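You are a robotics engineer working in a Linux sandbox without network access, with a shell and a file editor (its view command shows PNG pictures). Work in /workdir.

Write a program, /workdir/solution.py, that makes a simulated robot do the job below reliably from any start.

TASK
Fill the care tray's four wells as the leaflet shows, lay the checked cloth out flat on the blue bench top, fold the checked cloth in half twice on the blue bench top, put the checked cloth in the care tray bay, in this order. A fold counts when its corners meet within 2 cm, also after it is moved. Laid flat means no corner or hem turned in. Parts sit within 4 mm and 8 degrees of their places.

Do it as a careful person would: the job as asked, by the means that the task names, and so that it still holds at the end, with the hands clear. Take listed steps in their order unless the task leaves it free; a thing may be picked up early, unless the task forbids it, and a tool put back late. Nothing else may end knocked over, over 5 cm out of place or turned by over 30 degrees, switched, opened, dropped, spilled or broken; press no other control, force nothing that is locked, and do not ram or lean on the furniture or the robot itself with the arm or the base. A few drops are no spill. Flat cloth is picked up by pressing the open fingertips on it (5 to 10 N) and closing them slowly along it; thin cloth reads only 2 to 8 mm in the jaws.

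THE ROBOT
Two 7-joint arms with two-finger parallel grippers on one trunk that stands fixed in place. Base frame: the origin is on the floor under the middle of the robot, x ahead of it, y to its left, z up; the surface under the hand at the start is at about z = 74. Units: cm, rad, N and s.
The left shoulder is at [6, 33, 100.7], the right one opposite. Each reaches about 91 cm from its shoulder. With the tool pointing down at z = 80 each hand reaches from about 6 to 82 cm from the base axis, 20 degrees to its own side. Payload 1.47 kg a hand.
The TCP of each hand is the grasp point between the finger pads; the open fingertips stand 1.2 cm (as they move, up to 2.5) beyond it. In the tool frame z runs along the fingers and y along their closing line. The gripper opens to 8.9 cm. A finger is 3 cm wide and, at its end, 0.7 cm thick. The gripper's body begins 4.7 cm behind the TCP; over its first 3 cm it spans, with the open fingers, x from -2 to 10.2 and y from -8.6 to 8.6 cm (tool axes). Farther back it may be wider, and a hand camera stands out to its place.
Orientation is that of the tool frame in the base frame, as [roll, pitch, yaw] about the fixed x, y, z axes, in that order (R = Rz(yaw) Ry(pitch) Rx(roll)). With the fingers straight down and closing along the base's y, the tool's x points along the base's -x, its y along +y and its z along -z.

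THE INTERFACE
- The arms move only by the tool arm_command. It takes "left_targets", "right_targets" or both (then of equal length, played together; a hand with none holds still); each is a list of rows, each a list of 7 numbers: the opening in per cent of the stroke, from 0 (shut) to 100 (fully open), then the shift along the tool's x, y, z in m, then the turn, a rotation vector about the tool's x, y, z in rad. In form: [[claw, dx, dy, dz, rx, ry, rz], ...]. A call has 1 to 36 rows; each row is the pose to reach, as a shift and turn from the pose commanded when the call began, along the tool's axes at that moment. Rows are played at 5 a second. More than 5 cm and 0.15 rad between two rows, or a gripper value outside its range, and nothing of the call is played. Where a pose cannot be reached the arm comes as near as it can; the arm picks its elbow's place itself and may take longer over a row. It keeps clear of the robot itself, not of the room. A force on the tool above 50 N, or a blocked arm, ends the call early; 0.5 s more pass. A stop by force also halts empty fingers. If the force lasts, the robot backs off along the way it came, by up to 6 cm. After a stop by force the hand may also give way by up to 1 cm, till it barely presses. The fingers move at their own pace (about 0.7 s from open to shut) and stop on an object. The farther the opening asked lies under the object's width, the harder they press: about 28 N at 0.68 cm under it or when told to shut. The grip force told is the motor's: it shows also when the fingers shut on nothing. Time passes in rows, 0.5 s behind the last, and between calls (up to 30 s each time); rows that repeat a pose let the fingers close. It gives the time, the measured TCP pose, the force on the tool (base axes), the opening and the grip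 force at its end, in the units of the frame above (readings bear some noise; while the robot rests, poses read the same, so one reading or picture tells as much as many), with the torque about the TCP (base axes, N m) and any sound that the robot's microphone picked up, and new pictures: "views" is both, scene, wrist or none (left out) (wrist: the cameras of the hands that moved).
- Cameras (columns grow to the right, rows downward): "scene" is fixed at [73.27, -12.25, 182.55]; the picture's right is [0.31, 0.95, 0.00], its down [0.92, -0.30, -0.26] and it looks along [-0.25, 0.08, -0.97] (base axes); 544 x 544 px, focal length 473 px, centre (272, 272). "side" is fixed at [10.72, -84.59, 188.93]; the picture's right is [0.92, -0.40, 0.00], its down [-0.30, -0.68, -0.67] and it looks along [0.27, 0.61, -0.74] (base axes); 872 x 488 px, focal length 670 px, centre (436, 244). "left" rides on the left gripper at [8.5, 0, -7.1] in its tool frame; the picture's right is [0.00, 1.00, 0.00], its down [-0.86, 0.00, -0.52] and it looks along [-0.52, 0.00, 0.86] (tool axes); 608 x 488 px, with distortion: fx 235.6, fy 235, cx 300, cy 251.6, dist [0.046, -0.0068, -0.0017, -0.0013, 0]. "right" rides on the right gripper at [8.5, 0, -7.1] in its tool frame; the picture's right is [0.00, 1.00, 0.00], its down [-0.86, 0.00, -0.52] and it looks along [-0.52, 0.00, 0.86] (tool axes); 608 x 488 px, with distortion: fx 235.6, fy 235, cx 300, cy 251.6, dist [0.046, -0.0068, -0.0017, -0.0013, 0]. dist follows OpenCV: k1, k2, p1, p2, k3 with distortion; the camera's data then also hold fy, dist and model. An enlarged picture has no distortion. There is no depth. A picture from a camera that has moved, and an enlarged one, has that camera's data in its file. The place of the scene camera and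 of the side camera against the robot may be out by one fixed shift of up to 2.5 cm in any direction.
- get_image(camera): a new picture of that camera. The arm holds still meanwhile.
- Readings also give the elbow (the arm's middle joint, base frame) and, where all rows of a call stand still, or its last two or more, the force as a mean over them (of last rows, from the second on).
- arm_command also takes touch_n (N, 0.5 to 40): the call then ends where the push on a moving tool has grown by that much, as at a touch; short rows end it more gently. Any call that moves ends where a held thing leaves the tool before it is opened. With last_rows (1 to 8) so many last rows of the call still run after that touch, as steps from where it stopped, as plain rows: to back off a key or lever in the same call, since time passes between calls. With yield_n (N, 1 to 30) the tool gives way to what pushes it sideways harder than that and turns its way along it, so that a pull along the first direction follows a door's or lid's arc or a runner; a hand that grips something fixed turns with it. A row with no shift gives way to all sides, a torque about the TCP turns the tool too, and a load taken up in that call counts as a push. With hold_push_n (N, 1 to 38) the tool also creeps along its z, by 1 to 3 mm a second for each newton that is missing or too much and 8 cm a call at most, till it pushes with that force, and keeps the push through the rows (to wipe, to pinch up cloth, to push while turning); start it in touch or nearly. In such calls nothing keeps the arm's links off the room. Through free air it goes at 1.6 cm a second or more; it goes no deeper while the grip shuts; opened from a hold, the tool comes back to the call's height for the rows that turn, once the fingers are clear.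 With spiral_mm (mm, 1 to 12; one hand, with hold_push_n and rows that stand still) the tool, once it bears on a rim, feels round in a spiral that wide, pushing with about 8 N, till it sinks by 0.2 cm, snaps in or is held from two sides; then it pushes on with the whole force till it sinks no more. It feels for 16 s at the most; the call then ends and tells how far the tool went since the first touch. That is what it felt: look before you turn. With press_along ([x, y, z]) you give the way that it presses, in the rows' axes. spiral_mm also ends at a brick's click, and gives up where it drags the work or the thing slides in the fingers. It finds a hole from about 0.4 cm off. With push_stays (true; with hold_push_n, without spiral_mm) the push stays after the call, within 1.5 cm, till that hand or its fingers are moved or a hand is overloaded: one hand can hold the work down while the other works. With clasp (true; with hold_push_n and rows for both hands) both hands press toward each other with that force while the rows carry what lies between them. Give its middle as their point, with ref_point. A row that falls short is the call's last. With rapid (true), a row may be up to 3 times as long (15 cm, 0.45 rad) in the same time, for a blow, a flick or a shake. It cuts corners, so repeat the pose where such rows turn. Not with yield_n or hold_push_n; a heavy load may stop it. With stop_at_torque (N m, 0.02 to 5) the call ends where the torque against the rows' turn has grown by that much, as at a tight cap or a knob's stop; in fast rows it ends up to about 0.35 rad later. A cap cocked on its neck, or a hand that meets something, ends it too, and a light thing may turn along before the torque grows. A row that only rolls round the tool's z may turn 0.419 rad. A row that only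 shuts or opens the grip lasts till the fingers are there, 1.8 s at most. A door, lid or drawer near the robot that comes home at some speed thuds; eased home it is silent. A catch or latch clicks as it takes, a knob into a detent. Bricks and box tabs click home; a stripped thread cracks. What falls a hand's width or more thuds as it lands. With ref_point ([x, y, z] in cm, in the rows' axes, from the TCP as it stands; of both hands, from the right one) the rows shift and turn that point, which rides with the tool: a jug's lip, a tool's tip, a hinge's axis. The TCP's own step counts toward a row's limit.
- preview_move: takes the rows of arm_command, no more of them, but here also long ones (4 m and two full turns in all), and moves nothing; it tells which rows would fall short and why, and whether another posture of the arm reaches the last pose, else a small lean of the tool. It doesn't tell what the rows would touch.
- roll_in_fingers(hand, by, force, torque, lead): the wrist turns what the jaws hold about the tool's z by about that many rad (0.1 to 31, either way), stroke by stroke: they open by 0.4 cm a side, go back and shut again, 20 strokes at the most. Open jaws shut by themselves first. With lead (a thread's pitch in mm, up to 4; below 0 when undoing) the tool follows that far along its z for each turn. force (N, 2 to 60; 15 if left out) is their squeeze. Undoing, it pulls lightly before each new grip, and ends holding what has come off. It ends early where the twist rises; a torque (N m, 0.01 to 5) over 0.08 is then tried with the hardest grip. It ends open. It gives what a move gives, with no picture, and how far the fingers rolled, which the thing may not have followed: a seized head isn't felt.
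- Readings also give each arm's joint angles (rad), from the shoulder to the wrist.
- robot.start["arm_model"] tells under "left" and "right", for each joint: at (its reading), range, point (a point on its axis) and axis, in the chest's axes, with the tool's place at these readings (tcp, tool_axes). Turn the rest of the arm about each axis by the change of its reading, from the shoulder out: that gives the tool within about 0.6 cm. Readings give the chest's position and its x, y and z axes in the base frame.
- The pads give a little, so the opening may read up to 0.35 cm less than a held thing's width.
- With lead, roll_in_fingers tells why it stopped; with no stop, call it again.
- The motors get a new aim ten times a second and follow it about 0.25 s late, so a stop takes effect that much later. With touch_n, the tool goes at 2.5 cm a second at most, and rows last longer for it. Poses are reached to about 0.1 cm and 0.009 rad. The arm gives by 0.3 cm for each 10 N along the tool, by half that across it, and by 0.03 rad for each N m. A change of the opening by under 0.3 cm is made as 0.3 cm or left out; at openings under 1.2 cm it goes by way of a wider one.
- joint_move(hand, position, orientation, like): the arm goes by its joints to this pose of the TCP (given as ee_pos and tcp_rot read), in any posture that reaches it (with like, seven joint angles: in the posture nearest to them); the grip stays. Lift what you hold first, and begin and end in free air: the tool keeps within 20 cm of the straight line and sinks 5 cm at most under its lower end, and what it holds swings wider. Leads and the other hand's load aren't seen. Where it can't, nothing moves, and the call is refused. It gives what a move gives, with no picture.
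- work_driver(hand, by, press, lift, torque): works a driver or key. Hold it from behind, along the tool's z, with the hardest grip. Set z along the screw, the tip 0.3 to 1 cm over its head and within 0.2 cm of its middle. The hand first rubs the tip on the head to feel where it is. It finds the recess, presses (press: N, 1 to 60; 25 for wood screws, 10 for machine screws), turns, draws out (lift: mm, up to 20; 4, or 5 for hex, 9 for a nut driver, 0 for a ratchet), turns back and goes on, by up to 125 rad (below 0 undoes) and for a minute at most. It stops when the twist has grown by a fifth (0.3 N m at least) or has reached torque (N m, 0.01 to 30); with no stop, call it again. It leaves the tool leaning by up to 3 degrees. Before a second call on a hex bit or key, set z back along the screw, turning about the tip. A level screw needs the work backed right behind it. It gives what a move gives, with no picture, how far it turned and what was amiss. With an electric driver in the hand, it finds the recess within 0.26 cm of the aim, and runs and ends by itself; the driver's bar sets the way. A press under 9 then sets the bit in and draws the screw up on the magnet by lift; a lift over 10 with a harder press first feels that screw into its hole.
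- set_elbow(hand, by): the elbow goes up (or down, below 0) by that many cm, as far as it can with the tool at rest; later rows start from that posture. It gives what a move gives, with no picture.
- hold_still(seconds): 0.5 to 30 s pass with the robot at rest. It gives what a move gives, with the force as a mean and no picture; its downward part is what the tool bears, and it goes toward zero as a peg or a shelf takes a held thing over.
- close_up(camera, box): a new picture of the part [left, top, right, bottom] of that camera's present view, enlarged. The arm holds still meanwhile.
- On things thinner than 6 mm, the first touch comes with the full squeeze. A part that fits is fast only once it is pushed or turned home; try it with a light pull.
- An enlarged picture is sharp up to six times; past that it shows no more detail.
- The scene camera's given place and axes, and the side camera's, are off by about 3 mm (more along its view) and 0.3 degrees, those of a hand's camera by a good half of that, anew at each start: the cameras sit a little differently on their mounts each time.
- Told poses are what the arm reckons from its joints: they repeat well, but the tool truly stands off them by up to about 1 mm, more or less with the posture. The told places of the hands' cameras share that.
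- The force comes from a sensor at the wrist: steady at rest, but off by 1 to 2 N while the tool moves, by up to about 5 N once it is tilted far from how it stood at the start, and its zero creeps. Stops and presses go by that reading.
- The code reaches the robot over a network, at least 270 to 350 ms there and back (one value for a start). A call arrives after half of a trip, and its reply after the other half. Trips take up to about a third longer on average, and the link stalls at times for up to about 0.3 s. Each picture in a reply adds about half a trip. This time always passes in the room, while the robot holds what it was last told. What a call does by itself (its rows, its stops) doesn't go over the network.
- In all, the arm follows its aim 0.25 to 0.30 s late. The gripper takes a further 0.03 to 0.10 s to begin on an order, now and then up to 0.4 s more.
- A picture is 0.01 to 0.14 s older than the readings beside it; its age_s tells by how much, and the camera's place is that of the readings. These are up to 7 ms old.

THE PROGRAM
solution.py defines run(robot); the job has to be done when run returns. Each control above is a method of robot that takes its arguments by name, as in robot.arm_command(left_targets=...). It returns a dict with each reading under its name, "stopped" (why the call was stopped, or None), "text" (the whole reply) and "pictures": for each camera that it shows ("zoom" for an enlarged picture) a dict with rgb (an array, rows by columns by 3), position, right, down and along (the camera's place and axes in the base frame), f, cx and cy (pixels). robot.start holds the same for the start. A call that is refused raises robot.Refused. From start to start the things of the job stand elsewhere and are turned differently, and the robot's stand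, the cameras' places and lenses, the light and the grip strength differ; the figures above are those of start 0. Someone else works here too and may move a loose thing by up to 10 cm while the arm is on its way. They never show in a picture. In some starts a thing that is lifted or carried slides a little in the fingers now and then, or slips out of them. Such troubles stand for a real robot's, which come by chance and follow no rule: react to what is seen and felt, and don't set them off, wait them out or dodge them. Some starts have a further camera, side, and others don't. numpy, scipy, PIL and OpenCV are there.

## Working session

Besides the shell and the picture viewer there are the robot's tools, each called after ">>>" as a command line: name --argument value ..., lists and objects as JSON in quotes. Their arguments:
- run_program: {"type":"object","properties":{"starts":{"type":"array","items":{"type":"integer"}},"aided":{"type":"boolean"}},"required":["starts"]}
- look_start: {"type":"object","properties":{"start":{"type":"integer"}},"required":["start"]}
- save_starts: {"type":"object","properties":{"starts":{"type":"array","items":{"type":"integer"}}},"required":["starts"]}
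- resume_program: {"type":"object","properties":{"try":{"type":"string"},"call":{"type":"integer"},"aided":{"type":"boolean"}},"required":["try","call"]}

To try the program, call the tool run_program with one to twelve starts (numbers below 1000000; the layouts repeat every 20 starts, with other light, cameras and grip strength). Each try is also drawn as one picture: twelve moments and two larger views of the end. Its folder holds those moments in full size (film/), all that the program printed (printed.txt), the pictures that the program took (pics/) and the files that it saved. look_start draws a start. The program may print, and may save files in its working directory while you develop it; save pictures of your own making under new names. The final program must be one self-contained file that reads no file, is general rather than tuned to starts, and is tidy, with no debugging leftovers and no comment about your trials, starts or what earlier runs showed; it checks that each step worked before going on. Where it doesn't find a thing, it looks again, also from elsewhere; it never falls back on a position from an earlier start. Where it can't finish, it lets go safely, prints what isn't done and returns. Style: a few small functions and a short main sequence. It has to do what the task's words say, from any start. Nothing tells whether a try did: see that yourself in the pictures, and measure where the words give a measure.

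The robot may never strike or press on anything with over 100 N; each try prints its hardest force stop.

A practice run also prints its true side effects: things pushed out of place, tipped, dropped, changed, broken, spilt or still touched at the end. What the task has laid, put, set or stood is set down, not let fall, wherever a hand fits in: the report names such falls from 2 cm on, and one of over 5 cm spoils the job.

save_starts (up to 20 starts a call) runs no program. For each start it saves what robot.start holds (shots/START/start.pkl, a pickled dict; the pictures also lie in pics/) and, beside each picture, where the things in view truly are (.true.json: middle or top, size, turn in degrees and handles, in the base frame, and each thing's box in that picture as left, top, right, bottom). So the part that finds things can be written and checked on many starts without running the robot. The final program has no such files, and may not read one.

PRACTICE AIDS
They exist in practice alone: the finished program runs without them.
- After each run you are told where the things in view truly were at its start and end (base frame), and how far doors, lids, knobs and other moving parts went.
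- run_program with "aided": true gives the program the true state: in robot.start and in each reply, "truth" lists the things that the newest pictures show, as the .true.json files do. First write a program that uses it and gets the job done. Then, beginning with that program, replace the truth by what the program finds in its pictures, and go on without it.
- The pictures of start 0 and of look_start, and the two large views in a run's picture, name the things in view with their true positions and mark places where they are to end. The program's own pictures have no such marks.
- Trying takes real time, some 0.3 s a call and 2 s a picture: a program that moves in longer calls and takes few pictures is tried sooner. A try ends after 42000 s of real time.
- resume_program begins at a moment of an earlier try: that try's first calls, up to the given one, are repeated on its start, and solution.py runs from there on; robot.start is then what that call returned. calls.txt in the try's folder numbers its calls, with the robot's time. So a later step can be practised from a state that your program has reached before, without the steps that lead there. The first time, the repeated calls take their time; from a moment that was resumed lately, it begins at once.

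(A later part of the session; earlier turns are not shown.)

```bash
cd /workdir && cat src/m4_fill.py; cat dev/dbg.py dev/xh.py dev/x7.py dev/x8.py dev/x5.py dev/x6.py
```

```text
# ---------------------------------------------------------------- filling the wells

HOVER = 10.0         # the fingertips' height over what the camera measures


def jaws(width):
    return float(np.clip(100 * width / STROKE, 0, 100))


def hand_points(s):
    """Points on the outside of the fingers, the gripper's body, the wrist and the camera at a spot."""
    half = s[4] * STROKE / 200
    fingers = [(x, side * (half + out), z) for x in (-1.5, 0, 1.5) for side in (-1, 1)
               for out, z in ((0.7, 2.3), (1.2, 0), (2.2, -2.3))]
    body = [(x, y * (half + 4.2), -4.7) for x in (-2, 2, 6, 10.5) for y in np.linspace(-1, 1, 7)]
    wrist = [(*(5 * heading(angle)), z) for angle in range(0, 360, 45) for z in (-11, -17, -23)]
    camera = [(x, y, -11) for x in (8.5, 12) for y in (-2, 2)]
    position, axes = tool_pose(s)
    return position - [0, 0, BENCH_Z] + np.array(fingers + body + wrist + camera) @ axes.T


def plan_grasp(things, part):
    """The grasp with the most room round the hand and the part square in the jaws.

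    A fallen part is taken with the fingers leaning toward its foot, so that it can be stood up."""
    xy, base, fallen = things.parts[part]
    outward = bearing("right", xy)
    if fallen is None:
        choices = [spot(xy, base + part.hold, outward + turn, jaws(2 * part.radius + 1.6))
                   for turn in range(-160, 161, 10)]
    else:
        xy = xy + (0.7 * part.body - part.height / 2) * heading(fallen)
        yaws = outward + np.clip(wrap(np.array([fallen, fallen + 180]) - outward), -165, 165)
        choices = [spot(xy, base + 1, yaw, jaws(2 * part.radius + 2), -lean * heading(fallen))
                   for yaw, lean in ((yaws[0], 28), (yaws[0], 16), (yaws[0], 0), (yaws[1], 0))]

    def merit(s):
        liking = -0.002 * abs(s[3] + 90) if fallen is None else -0.03 * s[5:] @ heading(fallen)
        return min(things.room(hand_points(s), part), 2) - 0.15 * abs(s[5:] @ heading(s[3] + 90)) + liking

    return max((reaching("right", s) for s in choices), key=merit)


def hover(rig, s, height):
    """Takes the right hand high over the parts to a spot at that height."""
    goal = s.copy()
    goal[2] = height
    rise(rig, "right", RIM + HOVER)
    if not rig.move({"right": [goal]}, step=4.5, rest=1):
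        rise(rig, "right", 20)
        rig.swing("right", spot(SHOULDER["right"][:2] + 40 * heading(bearing("right", s)), 22, s[3], s[4]))
        rig.move({"right": [goal]}, rest=1)


def measure(view, rounds, base, near, reach, to_beat=0.4):
    """The exact middle of something round, or None."""
    places = grid(near, reach, 0.03)
    centre, score = peak(rounds_match(view, rounds, base, places), places)
    if DEBUG: print('   measure', np.round(centre, 2), round(score, 2))
    return centre if score > to_beat else None


def sight_well(rig, things, part, yaw=-90):
    """The middle of a part's well, seen from straight over it."""
    for _ in range(3):
        well = things.tray.place(part.well)
        hover(rig, spot(well, 0, things.tray.turn + yaw, 80), RIM + HOVER)
        seen = measure(snapshot(rig, "right", well, 6, RIM), [(RIM, part.radius + PLAY)], 0, well, 1.2)
        if seen is not None:
            return seen
        survey(rig, things)
    raise Trouble(f"the well of the {part.name} is not to be seen")


def calibrate(rig, things):
    """Finds the right camera's offset on its mount by seeing one well from opposite sides."""
    first, second = (sight_well(rig, things, TIN, yaw) for yaw in (90, -90))
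    error = rig.pose("right")[1].T @ np.r_[(first - second) / 2, 0]
    if DEBUG: print('  lens', error.round(2))
    if length(error) < 0.8:
        rig.lens_error["right"] += error


def aim(rig, things, part):
    """Brings the open hand over a part and returns the grasp, or None if the part is not there.

    Whether a part stands or has fallen is judged with the camera straight over it."""
    standing = part not in things.handled
    for _ in range(5):
        before, grasp = things.parts[part], plan_grasp(things, part)
        top = before.base + part.height
        hover(rig, grasp if standing else vantage(before.xy, 0, bearing("right", before.xy), 80), top + HOVER)
        view = snapshot(rig, "right", before.xy, 10, top / 2)
        if not things.find_part(view, part, before.xy, 6, standing):
            return None
        xy, base, fallen = things.parts[part]
        if length(xy - before.xy) > 1.2:
            continue
        if fallen is not None:
            grasp = plan_grasp(things, part)
            hover(rig, grasp, top + HOVER)
            return grasp
        xy = measure(view, part.rounds, base, xy, 0.8) if standing else None
        if xy is not None:
            grasp[:3] = *xy, base + part.hold
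            return grasp
        standing = True
    return None


def holds(rig, part):
    return abs(rig.opening("right") - 2 * part.radius + 0.15) < 0.4


def grip_part(rig, part, closed):
    width = 2 * part.radius + (-0.7 if closed else 1.2)
    rig.move({"right": [rig.shifted("right", grip=jaws(width))]}, rest=2 * closed)
    return holds(rig, part)


def pick(rig, things, part):
    """Grips a part. Returns the grasp, or None with the hand open."""
    grasp = aim(rig, things, part) if part in things.parts else None
    if grasp is None:
        return None
    things.handled.add(part)
    over = grasp + [0, 0, part.height - part.hold + 1, 0, 0, 0, 0]
    if (rig.move({"right": [over]}, step=3) and rig.move({"right": [grasp]}, step=0.5, rest=1, touch_n=5)
            and grip_part(rig, part, True)):
        if DEBUG: info(rig, ['right'], 'grip')
        return grasp
    grip_part(rig, part, False)
    return None


def carry(rig, things, part, end):
    """Takes the held part to a spot, by the lowest way that keeps it and the hand clear."""
    start = rig.at("right")
    foot = np.c_[part.radius * circle(1)[::30, :2], np.zeros(12)]
    ahead, across = heading(things.tray.turn), heading(things.tray.turn + 90)
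    along = (start[:2] - end[:2]) @ across
    detours = [((0, 0), (0, 0)), (-8 * across, -8 * across)]
    detours += [(out * ahead + share * along * across, out * ahead) for share in (0, 1) for out in (8, -9)]
    for lift, detour in ((lift, detour) for lift in (RIM + 1.2, 9.5, 12.5) for detour in detours):
        way = np.array([start, end, end, end])
        way[1:3, :2] += detour
        way[:, 2] = lift + part.hold
        samples = np.vstack([np.linspace(a, b, 20) for a, b in zip(way, way[1:])])
        if all(things.room(np.vstack([hand_points(s), foot + [s[0], s[1], lift]]), part) > 0.7 for s in samples):
            break
    else:
        way[1:3, :2] = end[:2]
    if DEBUG: print('  way', np.round(way[:, :4]).tolist())
    return rig.move({"right": [*way, end]}, step=2, rest=2) and holds(rig, part)


def set_down(rig, part, depth):
    """Lowers the held part till it bears, and lets go."""
    rig.move({"right": [rig.shifted("right", up=-depth)]}, step=0.4, touch_n=3)
    grip_part(rig, part, False)


def insert(rig, part, end):
    """Lowers the held part into its well, feeling for the hole if it meets the rim."""
    def sunk():
        return RIM + part.hold - rig.at("right")[2] > 0.8

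    if DEBUG: err(rig, part, end[:2])
    seat = end.copy()
    seat[2] = max(part.hold + WELL_FLOOR - 0.3, RIM - 0.2)
    rig.move({"right": [seat]}, step=0.4, touch_n=3)
    if DEBUG: info(rig, ['right'], 'down')
    if not sunk() and holds(rig, part):
        rig.play({"right": [rig.at("right")] * 5}, hold_push_n=8, spiral_mm=4)
        if DEBUG: info(rig, ['right'], 'spiral'); say('SPIRAL', part.name)
    return sunk()


def seated(rig, things, part):
    """Whether a part stands in its well. Only at that height do two views of it agree."""
    well, top = things.tray.place(part.well), WELL_FLOOR + part.height
    yaw, seen = things.tray.turn - 90, []
    for aside in (6, -4):
        hover(rig, vantage(well + aside * heading(yaw), 0, yaw, 80), top + HOVER)
        seen.append(measure(snapshot(rig, "right", well, 6, top / 2), part.rounds, WELL_FLOOR, well, 1.2, 0.3))
    return all(xy is not None for xy in seen) and length(seen[0] - seen[1]) < 0.3


def place(rig, things, part, grasp, well):
    """Takes the held part to its well. True if it is seen to stand in there; else it goes back where it was."""
    yaw = things.tray.turn - 90
    end = spot(well, RIM + part.hold + 0.6, yaw, rig.grip["right"], (grasp[5:] @ heading(grasp[3])) * heading(yaw))
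    if carry(rig, things, part, end) and insert(rig, part, end):
        grip_part(rig, part, False)
        left_at = rig.at("right")
        if seated(rig, things, part):
            return True
        hover(rig, left_at, WELL_FLOOR + part.height + 3)
        rig.move({"right": [left_at]}, step=0.5, touch_n=5)
        grip_part(rig, part, True)
    back = spot(grasp[:2], grasp[2] + 1.5, grasp[3], rig.grip["right"], grasp[5:])
    if holds(rig, part) and carry(rig, things, part, back):
        set_down(rig, part, 2)
    else:
        grip_part(rig, part, False)
    return False


def stand_up(rig, things, part, grasp):
    """Stands the held, fallen part on free bench; if the grasp does not allow it, lays it there to be taken anew."""
    fallen, grip = things.parts[part].fallen, rig.grip["right"]
    lean = -grasp[5:] @ heading(fallen)
    places = [things.tray.place((x, y)) for x in (6, 11) for y in (22, 26, 31)]
    if lean > 12:
        ends = [spot(xy, 0.7 * part.body + 1.5, 0, grip, (90 - lean, 0)) for xy in places]
    else:
        ends = [spot(xy, 2.5, grasp[3] - fallen + 90, grip, turned(grasp[5:], 90 - fallen)) for xy in places]
    end = max(ends, key=lambda s: min(things.room(np.vstack([hand_points(s), [*s[:2], 0]]), part), 5))
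    lifted, over = rig.at("right"), end.copy()
    lifted[2] = over[2] = 14
    turning = np.r_[over[:5], turned(lifted[5:], over[3] - lifted[3])]
    if rig.move({"right": [lifted, turning, over, end]}, step=2.5, rest=1) and holds(rig, part):
        set_down(rig, part, 3)
        rig.move({"right": [rig.shifted("right", -7 * rig.pose("right")[1][:2, 2], 4)]}, step=2)
    elif holds(rig, part):
        set_down(rig, part, rig.at("right")[2])
    rise(rig, "right", 20)


def fill_well(rig, things, part):
    for attempt in range(10):
        well = sight_well(rig, things, part)
        grasp = pick(rig, things, part)
        if grasp is not None and things.parts[part].fallen is not None:
            if DEBUG: say('STANDUP', part.name)
            stand_up(rig, things, part, grasp)
        elif grasp is not None and place(rig, things, part, grasp, well):
            break
        if DEBUG: say('RETRY', part.name, rig.now['t']); err(rig, part, np.zeros(2))
        survey(rig, things, attempt)
        if part in things.handled and seated(rig, things, part):
            break
    else:
        raise Trouble(f"the {part.name} is not in its well")
    things.note_placed([part])
# ---- debugging helpers (not part of the final program)
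import builtins
def print(*a):
    with open('log.txt','a') as f: builtins.print(*a,file=f)
def say(*a):
    print(*a); builtins.print(*a,end='; ')
def err(rig,part,well):
    try:
        t=tr(rig,part.name); print('  TRUE',part.name,np.round(np.array(t['centre'][:2])-well,2),'foot',t['foot_top_z'][0],'tilt',t['tilt'],'t',rig.now['t'])
    except Exception as e: pass
_call=Rig.call
_n=[0]
def _dbg_call(self,control,**a):
    _n[0]+=1; r=_call(self,control,**a)
    if r.get('truth'): self.truth=r['truth']
    if r.get('stopped'): print('   STOP call %d t=%s'%(_n[0],r.get('t')),r['stopped'][:90])
    sh=[k+': '+str(v)[:110] for k,v in r.items() if 'short' in k]
    if sh and control!='preview_move': print('   SHORT',sh)
    return r
Rig.call=_dbg_call
def tr(rig,name='checked cloth'):
    return [t for t in getattr(rig,'truth',None) or rig.robot.start['truth'] if t['name']==name][0]
def cc(rig,tag=''):
    if 'truth' not in rig.robot.start: return
    c=tr(rig); print('  ',tag,'t',rig.now['t'],'corners',c['own_corners'],'open',c['lies_open'],'top',c['top_z']); return np.array(c['own_corners'])[:,:2]
def info(rig,hs=HANDS,tag=''):
    for h in hs: print('  ',tag,h,np.round(rig.at(h),1).tolist(),'F',rig.now[h+'_force'],'open',rig.opening(h),'ff',rig.now[h+'_finger_force'],'q',np.round(rig.now[h+'_joint angles'],1).tolist())
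def fz(rig,hs=HANDS):
    for h in hs: rig.call('close_up',camera=h,box=[200,190,400,340])
def top(rig,h,xy):
    a=bearing(h,xy)
    if not rig.move({h:[spot(np.array(xy)-10.3*heading(a),30.4,a,100,31*heading(a))]}): print('top short')
    return rig.call('close_up',camera=h,box=[130,30,470,310])['pictures']['zoom']
def mism(k):
    d=lambda i,j: length(k[i,:2]-k[j,:2])
    return min((max(d(0,1),d(2,3)),max(d(0,3),d(1,2)))), max(d(i,j) for i in range(4) for j in range(i))
def show(rig,cloth,things):
    import pickle
    try: t=tr(rig); k=np.array(t['own_corners']); op=t['lies_open']
    except Exception: k=np.zeros((4,3)); op=None
    c,g=cloth.oblong(); m=mism(k)
    print('LOOK call',_n[0],'t',rig.now['t'],'area %.1f'%(100*cloth.share),'true',op,k.tolist(),'sides',np.linalg.norm(c-np.roll(c,1,0),axis=1).round(1),'gaps',g.round(1),'mism %.1f %.1f'%m)
    builtins.print('%d: %.0f%%'%(_n[0],100*cloth.share)+(' (%.1f)'%(m[1] if m[1]<5 else m[0]) if 0<m[0]<5 else ''),end=' ')
    _looks.append(dict(call=_n[0],true=k,pic=_last[0],centre=cloth.centre,op=op,tray=tuple(things.tray))); pickle.dump(_looks,open('looks.pkl','wb'))
_looks=[]; _last=[None]
_snap=snapshot
def snapshot(*a,**k):
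    _last[0]=v=_snap(*a,**k); _last[0]=dict(v.__dict__,rgb=v.rgb.astype('u1')); return v

def folded(rig,plan):
    if 'truth' not in rig.robot.start: return
    k=np.array(tr(rig)['own_corners']); print('  FOLDED ahead/side/z',np.c_[turned(k[:,:2]-plan.middle,-plan.direction),k[:,2]-74].round(1).tolist())
ROUNDS=10
def K(rig): return np.array(tr(rig)["own_corners"])
np.set_printoptions(linewidth=200,suppress=True); _s=say
def say(*a): _s(*[np.round(x,1).tolist() if hasattr(x,"tolist") else x for x in a])
def peek(rig,h,box=(170,170,430,370)): rig.call('close_up',camera=h,box=list(box))
def begin(robot):
    import pickle
    rig=Rig(robot); T=Things()
    robot.start['pictures']={h:dict(cx=300,cy=251.6,f=235.6,rgb=np.zeros((488,608,3))) for h in HANDS}
    if 'arm_model' not in robot.start: robot.start['arm_model']=ARM
    t=[t for t in robot.start['truth'] if t['name']=='blue bench top'][0]; b=np.array(t.get('top',t.get('centre'))[:2])
    T.tray=Tray(b+(-16.4,-33),0); T.near_edge=b[0]-34; T.left_edge=b[1]+62; T.leaflet=(b[0]+12.5,b[1]-9); T.note_placed(PARTS)
    return rig,T
ARM={'left': {'at': [0.69551, -0.24819, -0.24295, 2.03872, -0.06091, 1.34425, -2.66826], 'range': [[-3.05433, 3.05433], [-2.02458, 2.05949], [-3.05433, 3.05433], [-0.05236, 3.15905], [-3.05433, 3.05433], [-1.65806, 3.10669], [-3.05433, 3.05433]], 'point': [[6.0, 33.0, 0.0], [6.0, 33.0, 0.0], [0.47, 37.61, 28.4], [5.07, 35.42, 29.65], [36.54, 19.83, 29.51], [36.54, 19.83, 29.51], [43.31, 16.36, 19.81]], 'axis': [[0.0, 0.0, -1.0], [0.6408, 0.7677, 0.0], [0.1886, -0.1574, -0.9694], [0.443, 0.8946, -0.0591], [-0.8673, 0.4443, 0.2244], [0.456, 0.89, 0.0002], [-0.0002, -0.0001, 1.0]], 'slides': [False, False, False, False, False, False, False], 'tcp': [43.31, 16.36, 4.83], 'tool_axes': [[-1.0, 0.0001,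 -0.0002], [0.0001, 1.0, 0.0001], [0.0002, 0.0001, -1.0]]}, 'right': {'at': [1.44443, -0.39863, -0.86272, 2.06106, -0.30683, 1.35734, -2.45201], 'range': [[-3.05433, 3.05433], [-2.02458, 2.05949], [-3.05433, 3.05433], [-0.05236, 3.15905], [-3.05433, 3.05433], [-1.65806, 3.10669], [-3.05433, 3.05433]], 'point': [[6.0, -33.0, 0.0], [6.0, -33.0, 0.0], [4.57, -44.28, 27.0], [8.92, -41.66, 28.33], [37.45, -21.19, 28.31], [37.45, -21.19, 28.31], [43.32, -16.35, 18.62]], 'axis': [[0.0, 0.0, 1.0], [-0.992, 0.126, 0.0], [-0.0489, -0.385, 0.9216], [-0.557, 0.7764, 0.2948], [0.7544, 0.6215, -0.2113], [-0.6359, 0.7718, -0.0005], [0.0007, 0.0, -1.0]], 'slides': [False, False, False, False, False, False, False], 'tcp': [43.33, -16.35, 3.64], 'tool_axes': [[-1.0, 0.0004, -0.0007], [0.0004, 1.0, 0.0], [0.0007, 0.0, -1.0]]}}
def run(robot):
    rig,T=begin(robot)
    cl=look_at_cloth(rig,T,K(rig)[:,:2].mean(0)+(-4,6))
    plan=first_possible(rig,second_fold_plans(T,cl,120))
    say(relay(rig,plan)); folded(rig,plan)
    cl=look_at_cloth(rig,T,plan.middle)
def run(robot):
    rig,T=begin(robot)
    cl=look_at_cloth(rig,T,K(rig)[:,:2].mean(0)+(-4,6))
    plan=first_possible(rig,second_fold_plans(T,cl,120))
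    say(relay(rig,plan)); folded(rig,plan)
    cl=look_at_cloth(rig,T,plan.middle)
    e,c=stow(rig,T,cl,plan.direction); say(e,c)
    cl=look_at_cloth(rig,T,e); say(cl.lies_folded(2),T.tray.distance(cl.outline, BAY, BAY_HALF).max())
    say([seated(rig,T,p) for p in PARTS])
def stroke(rig, ways):
    """Brings the shut fingertips along their ways to the last spot but one, and draws them on under a light push."""
    if rig.move({hand: [way[0] + [0, 0, 12, 0, 0, 0, 0], way[0] + [0, 0, 2, 0, 0, 0, 0]] for hand, way in ways.items()}):
        rig.move({hand: way[:-1] for hand, way in ways.items()}, step=0.7)
        rig.play({hand: [reaching(hand, way[-2] + share * (way[-1] - way[-2])) for share in (0, 0, 0, 0.15, 0.3, 0.5, 0.7, 0.85, 1, 1)]
                  for hand, way in ways.items()}, hold_push_n=4)
        if DEBUG: info(rig, ways, 'wipe')
    rig.move({hand: [rig.shifted(hand, up=8)] for hand in ways}, step=3)

def run(robot):
    rig=Rig(robot); h='right'; T=Things(); T.tray=Tray(np.array([46.6,-23.]),0); T.near_edge=29; T.leaflet=(75.5,1); T.left_edge=70
    k=K(rig); c=k[0,:2]+k[2,:2]-k[1,:2]; inw=unit(k[1,:2]-c); yaw=angle_of(-inw)
    def rel(tag):
        q=K(rig)[3]; t=rig.at(h); say(tag,np.r_[(q[:2]-c)@inw,cross(q[:2]-c,inw),q[2]-74],'hand',np.r_[(t[:2]-c)@inw,t[2]],rig.opening(h))
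    S=lambda s,z,g: spot(c+s*inw,z,yaw,g)
    rig.move({h:[S(4.6,14,45)]})
    pinch_up(rig,{h:S(4.6,0.5,45)},0.08); rel('pinched')
    rig.move({h:[S(4.6,3,0),S(1.6,3,0),S(1.6,1.5,0),S(3.1,0.5,0)]},step=1,rest=1); rel('down')
    rig.move({h:[S(3.1,0.5,45),S(3.1,5,45)]},step=1,rest=1); rel('released'); peek(rig,h)
    stroke(rig,{h:[S(-1,2.4,0),S(1.6,0.4,0),S(2.6,0.4,0)]}); rel('stroked'); peek(rig,h)
    cl=look_at_cloth(rig,T,np.array([52.,12])); cs,g=cl.oblong(); say(g)
    near=sorted(cs,key=lambda p:p[0])[:2]; near=sorted(near,key=lambda p:-p[1]); al=unit(near[0]-near[1]); out=turned(al,90)
    W=lambda hh,p,a,b,z: spot(p-a*out-SIDE[hh]*b*al,z,angle_of(al)+90-90*SIDE[hh],0)
    stroke(rig,{hh:[W(hh,p,3.5,3.5,0.7),W(hh,p,1.2,1.5,0.5),W(hh,p,-1,1,0.5)] for hh,p in zip(HANDS,near)}); rel('wiped')
    cl=look_at_cloth(rig,T,np.array([52.,12])); say(cl.oblong()[1],cl.lies_folded(0))
def run(robot):
    rig,T=begin(robot)
    k=K(rig); a=(k[0,:2]+k[3,:2])/2; b=(k[1,:2]+k[2,:2])/2; m=(a+b)/2; inw=heading(120); yaw=angle_of(-inw)
    rel=lambda: np.c_[turned(K(rig)[:,:2]-m,-120),K(rig)[:,2]-74]
    S={'right':spot(m+1.9*inw,0.5,yaw,59),'left':spot(m+14.9*inw,0.5,yaw+180,59)}
    rig.move({'right':[S['right']+[*(-7*inw),16,0,0,0,0],S['right']+[*(-4*inw),4,0,0,0,0]],'left':[S['left']+[*(7*inw),16,0,0,0,0],S['left']+[0,0,5,0,0,0,0]]})
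    say(rel())
    pinch_up(rig,{'left':S['left']},0.3); say(rig.opening('left'))
    for z in (2,4,6,8):
        s=S['left'].copy(); s[2]=z; s[4]=0; rig.move({'left':[s]},step=1,rest=1); peek(rig,'right',(130,150,470,420)); say(z,rel())
```

```bash
cd /workdir && cat src/m2_view.py src/m3_find.py
```

```text
# ---------------------------------------------------------------- looking

def tints(rgb):
    red, green, blue = np.moveaxis(np.log(rgb + 6), -1, 0)
    return np.stack([red - blue, green - (red + blue) / 2, (red + green + blue) / 3], axis=-1)


def ramp(values, low, high):
    """Rises from 0 at low to 1 at high."""
    return np.clip((values - low) / (high - low), 0, 1)


class View:
    """An enlarged picture together with its camera."""

    def __init__(self, picture, shift=(0, 0, 0)):
        self.rgb = picture["rgb"].astype(np.float32)
        self.eye = np.array(picture["position"]) - [0, 0, BENCH_Z] + shift
        self.axes = np.array([picture[name] for name in ("right", "down", "along")])
        self.focus, self.middle = picture["f"], np.array([picture["cx"], picture["cy"]])
        seen = tints(self.rgb[::4, ::4]).reshape(-1, 3)
        plain = (np.abs(seen[:, 1]) < 0.09) & (seen[:, 2] > 3.3)
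        blue = seen[plain & (seen[:, 0] < np.clip(np.median(seen[:, 0]) + 0.08, -0.03, 0.2))]
        self.bench = np.median(blue if len(blue) else seen, axis=0)

    def colours(self, xy, height):
        """The colours seen at a grid of places; black where the picture ends."""
        points = np.concatenate([xy, np.broadcast_to(height, xy.shape[:2])[..., None]], axis=2)
        local = (points - self.eye) @ self.axes.T
        pixels = self.middle + self.focus * local[..., :2] / np.maximum(local[..., 2:], 1e-3) - 0.5
        return cv2.remap(self.rgb, pixels.astype(np.float32), None, cv2.INTER_LINEAR)

    def tints(self, xy, height):
        """Warmth, greenness and lightness at a grid of places, each against the bench's."""
        return np.moveaxis(tints(self.colours(xy, height)) - self.bench, 2, 0)


def grid(centre, reach, cell):
    """A square grid of places round a centre: rows run along x, columns along y."""
    line = cell * np.arange(-round(reach / cell), round(reach / cell) + 1)
    return np.stack(np.meshgrid(line, line, indexing="ij"), axis=2) + centre


def cell_of(places):
    return places[1, 0, 0] - places[0, 0, 0]


def snapshot(rig, hand, centre, reach, height=0):
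    """An enlarged picture of a round patch, from where the hand is."""
    position, axes = rig.pose(hand)
    rim = np.array([[*(centre + reach * heading(a)), BENCH_Z + height] for a in range(0, 360, 15)])
    local = ((rim - position) @ axes - LENS) @ LENS_AXES.T
    lens = rig.robot.start["pictures"][hand]
    pixels = [lens["cx"], lens["cy"]] + lens["f"] * local[:, :2] / np.maximum(local[:, 2:], 1)
    size = np.array(lens["rgb"].shape[1::-1])
    box = np.r_[np.clip(pixels.min(0), 0, size - 40), np.clip(pixels.max(0), 40, size)]
    picture = rig.call("close_up", camera=hand, box=box.astype(int).tolist())["pictures"]["zoom"]
    return View(picture, axes @ rig.lens_error[hand])


def vantage(xy, height, yaw, grip, tilt=0):
    """The spot that puts a hand's camera straight over a place; a tilt turns it to face down."""
    s = spot(xy, height, yaw, grip, tilt * heading(yaw))
    position, axes = tool_pose(s)
    s[:2] += xy - (position + axes @ LENS)[:2]
    return s


def circle(radius, centre=(0, 0)):
    """An outline as rows of a point and the normal there."""
    return np.array([[*(centre + radius * heading(a)), *heading(a)] for a in np.arange(0, 360, 1.0)])


def oblong(half, centre=(0, 0)):
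    return np.array([[*(centre + half * (n + along * n[::-1])), *n] for n in np.array([[1, 0], [0, 1], [-1, 0], [0, -1]])
                     for along in np.linspace(-1, 1, 250)])


def edge_match(view, outline, height, places, turn=0):
    """For each place of a grid, the share of an outline, laid round it, that runs along edges in the picture."""
    outline = turned(outline.reshape(-1, 2), turn).reshape(-1, 4)
    cell = cell_of(places)
    margin = int(np.abs(outline[:, :2]).max() / cell) + 4
    wider = grid(places.mean((0, 1)), (len(places) // 2 + margin) * cell, cell)
    tones = np.log(cv2.GaussianBlur(view.colours(wider, height), (0, 0), 1) + 6)
    tones += 1.5 * (tones - tones.mean(2, keepdims=True))
    gx, gy = np.gradient(tones, axis=(0, 1))
    tensor = np.stack([gx * gx, gx * gy, gy * gy]).mean(3)
    tensor /= tensor[0] + tensor[2] + 0.04 ** 2
    nx, ny = outline[:, 2:].T
    rows, columns = np.round(outline[:, :2].T / cell).astype(int) + margin
    score = 0
    for layer, weights in zip(tensor, (nx * nx - ny * ny, 4 * nx * ny, ny * ny - nx * nx)):
        kernel = np.zeros((2 * margin + 1,) * 2, np.float32)
        np.add.at(kernel, (rows, columns), weights / len(outline))
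        score = score + cv2.matchTemplate(layer, kernel, cv2.TM_CCORR)
    return score


def peak(score, places):
    """The best place, as the middle of the top of the score's highest hill, and its score."""
    best = np.unravel_index(np.argmax(score), score.shape)
    hills = ndimage.label(score >= score[best] - 0.1 * abs(score[best]))[0]
    return places[hills == hills[best]].mean(0), float(score[best])


# ---------------------------------------------------------------- finding the tray and the parts

# Where a part is: its middle, the height of what it rests on, and where its top points if it has fallen over.
Lie = namedtuple("Lie", "xy base fallen")
LOOKOUTS = np.array([(52., -25), (60, -8), (60, -42), (42, -35), (45, 5)])


class Tray(namedtuple("Tray", "centre turn")):
    def place(self, point):
        return self.centre + turned(point, self.turn)

    def distance(self, xy, centre=(0, 0), half=TRAY):
        """How far places lie outside the tray, or outside a given oblong of it."""
        return (np.abs(turned(xy - self.place(centre), -self.turn)) - half).max(-1)


def find_tray(view, near, reach):
    """The tray by its outline and wells, or None."""
    outline = np.vstack([oblong(TRAY)] + [circle(part.radius + PLAY, part.well) for part in PARTS])
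    places = grid(near, reach, 0.2)
    centre, score, turn = max(((*peak(edge_match(view, outline, RIM, places, turn), places), turn)
                               for turn in range(-40, 41, 2)), key=lambda found: found[1])
    return Tray(centre, turn) if score > 0.5 else None


def find_leaflet(view, tray):
    """The x of the leaflet's foot and the y of its left end, or None."""
    places = grid(tray.centre + [TRAY[0] + 37, 0], 35, 0.5)
    warm, _, light = view.tints(places, 0)
    paper = ndimage.binary_closing((warm - 0.1 * light > 0.1) & (light > -2), np.ones((3, 7)))
    paper = ndimage.binary_opening(paper, np.ones((4, 40)))
    rows = np.flatnonzero(paper[:, len(places) // 2])
    if not len(rows):
        return None
    return places[rows[0], 0, 0] - 0.5, places[0, np.flatnonzero(paper[rows[0]:rows[0] + 4].any(0))[-1], 1]


def disc_mean(values, radius, cell, hole=0.0):
    """The mean of a map over a disc or ring round each of its places."""
    distance = np.linalg.norm(grid(0, radius, cell), axis=2)
    kernel = ((distance <= radius) & (distance >= hole)).astype(np.float32)
    return cv2.filter2D(values.astype(np.float32), -1, kernel / kernel.sum())


def largest(mask):
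    labels, count = ndimage.label(mask)
    return labels == 1 + np.argmax(np.bincount(labels.ravel())[1:]) if count else mask


def bare_bench(view, places):
    warm, green, light = view.tints(places, 0)
    return (warm < 0.17) & (np.abs(green) < 0.08) & (light > -1.8)


def bench_top(view, places):
    """Which places lie within the part of the bench that the picture shows."""
    bare = largest(ndimage.binary_opening(bare_bench(view, places), np.ones((7, 7))))
    hull = np.zeros(bare.shape, np.uint8)
    if bare.any():
        cv2.fillConvexPoly(hull, cv2.convexHull(cv2.findNonZero(bare.astype(np.uint8))), 1)
    return hull > 0


def top_colour(part, warm, green, light):
    """How well tints fit a part's cap, lid or knob."""
    if part is BOTTLE:
        return ramp(warm, 0.85, 0.6) * ramp(warm, -0.1, 0.1) * ramp(light, 0.5, 0.2)
    if part is TIN:
        return ramp(green, -0.1, -0.25)
    if part is JAR:
        return ramp(warm - 0.28 * light, -0.1, -0.4)
    return ramp(warm, 0.2, 0.45) * ramp(warm, 1.5, 1.2) * ramp(green, -0.15, -0.05)


def body_colour(part, warm, green, _):
    if part is BOTTLE:
        return ramp(warm, 0.7, 1.2) * ramp(green, -0.25, -0.15)
    return ramp(warm, 0.2, 0.45) if part is BRUSH else ramp(warm, 0, 0.15)


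def rounds_match(view, rounds, base, places):
    return np.mean([edge_match(view, circle(radius), base + height, places) for height, radius in rounds], axis=0)


def likeness(view, part, places, base, fallen):
    """How much the picture looks as if the part stood, or lay that way, at each place."""
    def share(colour, along, size):
        """The share of that colour round the point so far up the part."""
        if fallen is None:
            seen = view.tints(places, base + along)
        else:
            seen = view.tints(places + (along - part.height / 2) * heading(fallen), base + part.radius + 0.5)
        return disc_mean(colour(part, *seen), size, cell_of(places))

    if fallen is None:
        colours = share(top_colour, *part.rounds[0])
        if part in (BOTTLE, BRUSH):
            colours *= ramp(share(body_colour, 0.6 * part.height, part.radius), 0, 0.25 if part is BOTTLE else 0.9)
        edge = rounds_match(view, part.rounds, base, places)
    else:
        colours = share(top_colour, part.height - 0.7, 0.6)
        for along in (0.8, 0.65 * part.height):
            colours *= ramp(share(body_colour, along, 0.8), 0, 0.7)
        body = oblong(np.array([part.body / 2, part.radius]), ((part.body - part.height) / 2, 0))
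        edge = edge_match(view, body[250:], base + part.radius, places, fallen)
    if part is TIN:
        colours = ramp(colours, 0.3, 0.7)
    return colours * ramp(ndimage.maximum_filter(edge, 2), -0.1, 0.65)


class Things:
    """What is known of the bench, the tray, the leaflet and the parts."""

    def __init__(self):
        self.tray = self.leaflet = None
        self.parts, self.handled, self.placed = {}, set(), set()
        self.near_edge, self.left_edge = np.inf, -np.inf

    def note_bench(self, view, centre):
        """Widens the known part of the bench by what a picture shows of it."""
        places = grid(centre, 44, 0.4)
        bare = largest(ndimage.binary_opening(bare_bench(view, places), np.ones((4, 4))))
        if bare.any():
            x, y = np.where(bare, places[..., 0], np.inf).min(0), np.where(bare, places[..., 1], -np.inf).max(1)
            self.near_edge = min(self.near_edge, np.percentile(x[np.isfinite(x)], 25) + 1)
            self.left_edge = max(self.left_edge, np.percentile(y[np.isfinite(y)], 75))

    def note_placed(self, parts):
        self.placed |= set(parts)
        self.parts.update({part: Lie(self.tray.place(part.well), WELL_FLOOR, None) for part in self.placed})

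    def others(self, part):
        return {other: lie for other, lie in self.parts.items() if other is not part}

    def footings(self, view, part, places):
        """For the bench, the bay and the block of wells: its height, and how well a part could rest on each place."""
        free = np.ones(places.shape[:2])
        for other, lie in self.others(part).items():
            free *= np.linalg.norm(places - lie.xy, axis=2) > other.radius + part.radius - 1
        bench = ramp(disc_mean(bare_bench(view, places), part.radius + 3, cell_of(places), part.radius + 0.5), 0.1, 0.4)
        bench *= self.tray.distance(places) > part.radius - 1
        bench *= (places[..., 0] < self.leaflet[0] - 1) | (places[..., 1] > self.leaflet[1] + 2)
        if np.ptp(places[..., 0]) > 30:
            bench *= ndimage.binary_erosion(bench_top(view, places), iterations=5)
        bay = self.tray.distance(places, BAY, BAY_HALF) < 0.5 - part.radius
        block = (self.tray.distance(places) < 0) & (self.tray.distance(places, BAY, BAY_HALF) > 0)
        on_wood = free * (0.65 if part is BRUSH else 0.85)
        return (0, free * bench), (BAY_FLOOR, on_wood * bay), (RIM, on_wood * block)

    def find_part(self, view, part, near, reach, standing=False, to_beat=0.5):
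        """Notes where a part is and returns how well it shows there, or 0.

        A part that has been in the hand may have fallen anywhere."""
        places = grid(near, reach, 0.2)
        footings = self.footings(view, part, places)
        guesses = [(*footing, None) for footing in footings[:3 if part in self.handled else 1]]
        if part in self.handled and not standing:
            guesses += [(*footing, fallen) for footing in footings[:2] for fallen in range(0, 360, 15 if reach > 15 else 6)]
        best = 0
        for base, footing, fallen in guesses:
            if footing.max() > max(best, to_beat):
                xy, score = peak(footing * likeness(view, part, places, base, fallen), places)
                if score > max(best, to_beat):
                    best, self.parts[part] = score, Lie(xy, base, fallen)
        if DEBUG: print('   find', part.name, best and (np.round(self.parts[part].xy, 1), *self.parts[part][1:]), round(best, 2))
        return best

    def room(self, points, part=None):
        """How far each set of points stays from everything but the given part."""
        xy, height = points[..., :2], points[..., 2]
        foot, end = self.leaflet
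        tray = np.maximum(self.tray.distance(xy), -self.tray.distance(xy, BAY, BAY_HALF))
        gaps = [np.maximum(tray, height - RIM),
                np.max([foot + 0.36 * height - xy[..., 0], xy[..., 1] - end, height - 27], axis=0)]
        for other, lie in self.others(part).items():
            radius = other.radius if lie.fallen is None else other.height / 2
            gaps.append(np.maximum(np.linalg.norm(xy - lie.xy, axis=-1) - radius, height - lie.base - other.height))
        return np.min(gaps, axis=(0, -1))

    def free_bench(self, xy):
        """How far places lie within the free part of the bench."""
        foot, end = self.leaflet
        return np.min([xy[..., 0] - self.near_edge, self.left_edge - xy[..., 1], self.tray.distance(xy),
                       xy[..., 1] - self.tray.centre[1], np.maximum(foot - xy[..., 0], xy[..., 1] - end)], axis=0)


def rise(rig, hand, height):
    if rig.at(hand)[2] < height - 1:
        rig.move({hand: [rig.shifted(hand, up=height - rig.at(hand)[2])]})


def survey(rig, things, first=0):
    """Finds the tray, the leaflet and the loose parts, from as many places as it takes."""
    rise(rig, "right", 20)
    things.tray = things.leaflet = None
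    things.parts, views = {}, []
    sure = {part: 0.5 for part in (TIN, JAR, BOTTLE, BRUSH) if part not in things.placed}
    for lookout in np.roll(LOOKOUTS, -first, axis=0):
        rig.swing("right", vantage(lookout, 34, 0, 100, 31))
        views.append((snapshot(rig, "right", lookout, 44), lookout))
        things.note_bench(*views[-1])
        things.tray = things.tray or find_tray(*views[-1], 30)
        things.leaflet = things.leaflet or things.tray and find_leaflet(views[-1][0], things.tray)
        if things.leaflet:
            things.note_placed([])
            for (view, centre), part in product(views, sure):
                if sure[part] < 0.8:
                    sure[part] = max(sure[part], things.find_part(view, part, centre, 44, to_beat=sure[part]))
            views = []
            if all(score >= 0.8 for score in sure.values()):
                break
    if not things.leaflet:
        raise Trouble("the tray and its leaflet are not to be seen")
```

```bash
cd /workdir && ls runs | tail -30; ls runs/051*/ | head -30; for r in 049 050 051; do for d in runs/$r*; do echo == $d; cat $d/printed.txt | cut -c1-900; done; done; ls runs/051*/..; cat dev/lg.sh dev/look1.py
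```

```text
045_start43
045_start45
045_start46
045_start47
045_start50
045_start51
045_start52
045_start53
045_start55
045_start56
046_start42
047_start42
048_start41
049_start41
050_start41
051_start41
052_start41
053_start41
054_start61
054_start63
054_start64
054_start65
054_start68
054_start69
054_start72
054_start74
054_start75
054_start77
054_start78
054_start79
calls.txt
film
film.png
log.txt
looks.pkl
pics
printed.txt
solution.py
== runs/049_start41
4: 50% (0.4) (True, array([48., 14.])); 27: 25% (2.4) 
== runs/050_start41
2: 51% (0.4) (True, array([48., 14.])); 24: 26% (1.9) 
== runs/051_start41
2: 51% (0.4) 
 hang [[3.0, -0.3, -0.1], [-3.8, 0.7, 1.1], [-1.7, 0.3, -0.6], [2.4, -0.7, -0.4]] 6.9; 
 BTrue [[1.0, -1.2, -0.1], [0.0, 0.5, 0.3], [-0.9, 0.8, -0.1], [-0.2, -0.0, -0.1]] 2.8; 
 hang [[2.3, -0.8, 0.0], [-2.5, 0.8, 0.9], [-1.4, 0.8, -0.5], [1.5, -0.8, -0.4]] 5.0; 
 CTrue [[0.8, -0.8, -0.2], [0.1, 0.7, 0.2], [-1.0, 0.7, -0.0], [0.0, -0.6, 0.1]] 2.3; 
 hang [[2.4, -0.7, 0.0], [-2.6, 0.8, 0.9], [-1.5, 0.6, -0.6], [1.6, -0.9, -0.4]] 5.2; 
 ATrue [[0.8, -0.7, -0.2], [-0.2, 0.8, 0.2], [-0.8, 0.7, -0.0], [0.3, -0.9, 0.1]] 2.1; 
 hang [[2.6, -0.7, -0.0], [-2.6, 0.8, 0.9], [-2.0, 0.8, -0.4], [1.9, -0.9, -0.3]] 5.4; 
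 DTrue [[0.8, -0.7, -0.2], [-0.3, 0.9, 0.2], [-0.9, 0.9, -0.1], [0.3, -1.0, 0.1]] 2.3; 
002_start5
003_start0
004_start0
005_start0
006_start0
007_start0
008_start0
009_start0
010_start0
011_start0
012_start0
013_start0
014_start0
015_start0
016_start0
017_start0
018_start0
019_start0
020_start0
021_start0
022_start0
023_start0
024_start0
025_start0
026_start0
027_start0
028_start0
029_start15
029_start17
029_start2
029_start8
030_start0
030_start1
030_start10
030_start11
030_start12
030_start13
030_start3
030_start4
030_start5
030_start6
030_start7
030_start9
031_start14
031_start16
031_start18
031_start19
032_start0
032_start8
033_start0
033_start8
034_start20
034_start21
034_start22
034_start23
034_start24
034_start25
034_start26
034_start27
034_start29
034_start30
035_start31
035_start33
035_start35
036_start31
036_start33
036_start35
037_start31
037_start35
037_start36
038_start0
038_start14
038_start18
038_start4
038_start8
038_start9
039_start0
039_start14
039_start18
039_start4
039_start8
039_start9
040_start8
041_start14
042_start14
043_start14
044_start14
045_start41
045_start42
045_start43
045_start45
045_start46
045_start47
045_start50
045_start51
045_start52
045_start53
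045_start55
045_start56
046_start42
047_start42
048_start41
049_start41
050_start41
051_start41
052_start41
053_start41
054_start61
054_start63
054_start64
054_start65
054_start68
054_start69
054_start72
054_start74
054_start75
054_start77
054_start78
054_start79
#!/bin/bash
# lg.sh run from-call to-call
awk -v a=$2 -v b=$3 '/^LOOK/{on=($3>=a && $3<b)} on' runs/$1/log.txt | grep -v "preview every" | sed 's/ q \[.*//; s/the commanded pose.*//; s/np.float64//g' | cut -c1-${4:-170}
import sys; sys.path.insert(0,'/workdir/dev')
from t_cloth import *
def mk(d):
    v=View.__new__(View); v.__dict__.update(d); v.rgb=v.rgb.astype(np.float32); return v
def get(a):
    r,c=a.split(':'); r=r.replace('_','_start')
    return [l for l in pickle.load(open(f'/workdir/runs/{r}/looks.pkl','rb')) if l['call']==int(c)][0]
if __name__=='__main__':
    ims=[]; cols=int(sys.argv[1]); w=int(sys.argv[2])
    for a in sys.argv[3:]:
        l=get(a); ims.append(draw(mk(l['pic']),np.array(l['centre']),23,a,l['true'],l.get('tray',((0,-200),0))))
    sheet(ims,cols,w)
```

```bash
cd /workdir && diff <(sed -n '/^def relay/,/^# ------/p' runs/050_start41/solution.py) <(sed -n '/^def relay/,/^# ------/p' src/m6_spread.py); echo ======; sed -n '/^ARM=/,$p' runs/051_start41/solution.py | cut -c1-260 | tail -n +2; sed -n '/^def second_fold_plans/,/^def /p' runs/051_start41/solution.py; sed -n '/^def pinch_doubled/,/^def relay/p' runs/051_start41/solution.py; cat runs/050_start41/log.txt | cut -c1-220 | grep -v preview
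```

```text
21d20
<     if DEBUG: cc(rig, 'laid')
======
def run(robot):
    rig,T=begin(robot)
    cl=look_at_cloth(rig,T,K(rig)[:,:2].mean(0)+(-4,6))
    plan=first_possible(rig,second_fold_plans(T,cl,120)); W=plan.ways
    rig.move({h:w[OVER:ONTO] for h,w in W.items()})
    pinch_in_turn(rig,{h:w[ONTO] for h,w in W.items()},0.3)
    rig.move({h:w[UP:TAUT] for h,w in W.items()},step=2.5)
    def go(course,**o):
        return rig.move({h:[spot((53-a,w[-1,1]),z,w[-1,3],0,(l,0)) for a,z,l in course] for h,w in W.items()},**o)
    def rel(tag):
        k=K(rig); k-=k.mean(0); say('\n',tag,np.c_[-k[:,0],k[:,1:]],round(mism(k)[1],1))
    C={'A':((-15,17,0),(-7,12.5,10),(4,2.3,25),(7,1.3,25)),
       'B':((-17,17,0),(-15,12.3,0),(-7,11,10),(4,2.3,25),(7,1.3,25)),
       'C':((-15,17,0),(-13,13,20),(-7,11,30),(4,2.8,45),(7,1.8,45)),
       'D':((-15,17,0),(-7,12.5,10),(4,2.3,25),(7,1.3,25),(13,1.3,25))}
    for n in 'BCAD':
        c=C[n]; go(c[:1],step=2,rest=3); rel('hang')
        ok=go(c[1:],step=2,rest=1); rel(n+str(ok))
        if n!='D': go([(2,6,15),(-6,14,5),(-8,19,0)],step=2.5)
def second_fold_plans(things, cloth, crease_side):
    """The second fold is taken at the first one's crease first, and laid with its own crease toward the robot."""
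    crease, hems = sorted(middle_lines(cloth)[0], key=lambda xy: -xy @ heading(crease_side))
    along = unit(hems - crease)
    for facing in angle_of(along) + np.array([90, -90]):
        pinches = Pinch(crease + 1.8 * along, facing, 68), Pinch(hems - 3.2 * along, facing, 55)
        yield from (plan for plan in pair_plans(things, *pinches, SECOND_FOLD, SQUARE_ON[:3]) if heading(plan.direction)[0] < 0)


def stow(rig, things, cloth):
LOOK call 2 t 382.9 area 50.6 true 0.51 [[37.5, -1.6, 74.2], [66.3, 15.3, 74.2], [66.4, 15.7, 74.1], [37.6, -1.2, 74.1]] sides [33.5 16.6 33.5 16.7] gaps [0.4 0.4 0.5 0.1] mism 0.4 33.7
  plan merit 1.4 [48. 14.] 180 {'left': [[45.0, 20.0, 120.0], [63.0, 20.0, 90.0], [41.0, 20.0, 90.0]], 'right': [[51.0, 10.0, 300.0], [63.0, 8.0, 270.0], [41.0, 8.0, 270.0]]}
   pinch left [44.7, 19.7, 0.3, 120.4, 0.0, -0.0, -0.1] F [0.5, -0.1, 1.2] open 0.68 ff 2.9 q [-1.8, -0.4, 2.1, 2.4, 0.6, 0.6, 2.0]
   ridge t 407.9 corners [[37.7, 1.4, 74.3], [63.5, 18.3, 74.2], [63.6, 18.7, 74.1], [37.7, 1.7, 74.1]] open 0.43 top 80.8
   ridge left [44.7, 19.7, 4.9, 120.4, 0.0, -0.1, -0.0] F [0.3, -0.1, -0.1] open 0.49 ff 27.4 q [-1.5, -0.2, 1.9, 2.4, 0.4, 0.7, 2.1]
   ridge right [50.6, 9.5, 1.4, -59.5, 0.0, 0.1, 0.0] F [-0.1, -0.1, 0.6] open 0.59 ff 4.4 q [0.8, 0.7, -0.1, 1.6, 0.1, 0.8, 1.8]
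   closed t 420.9 corners [[39.5, 1.6, 74.3], [62.3, 15.7, 74.2], [62.5, 16.0, 74.1], [39.5, 1.9, 74.1]] open 0.39 top 80.7
   hang t 427.0 corners [[61.9, 6.8, 77.6], [63.5, 6.8, 77.7], [63.1, 7.1, 76.9], [63.1, 7.7, 77.1]] open 0.09 top 94.3
    left [63.0, 19.9, 17.0, 90.0, 0.0, 0.1, 0.2] F [0.3, -0.2, 0.3] open 0.43 ff 28.2 q [-0.6, 0.7, 1.0, 1.6, -0.6, 1.3, 2.2]
    right [63.0, 8.2, 17.0, -90.2, 0.0, 4.7, 3.5] F [-0.1, -0.3, 0.2] open 0.56 ff 4.4 q [0.7, 0.8, -0.2, 1.0, 0.1, 1.3, 2.1]
   laid t 432.8 corners [[53.5, 5.7, 74.1], [54.3, 5.4, 74.3], [54.8, 5.6, 74.1], [54.8, 7.1, 74.1]] open 0.23 top 78.3
(True, array([48., 14.]))
  FOLDED ahead/side/z [[-5.6, 8.3, 0.1], [-6.5, 8.6, 0.3], [-7.0, 8.4, 0.1], [-6.9, 6.9, 0.1]]
LOOK call 24 t 451.9 area 25.7 true 0.25 [[53.6, 5.7, 74.1], [54.5, 5.4, 74.3], [55.0, 5.6, 74.1], [54.9, 7.1, 74.1]] sides [16.7 16.6 17.2 17. ] gaps [0.2 0.4 0.2 0.5] mism 1.5 1.9
```

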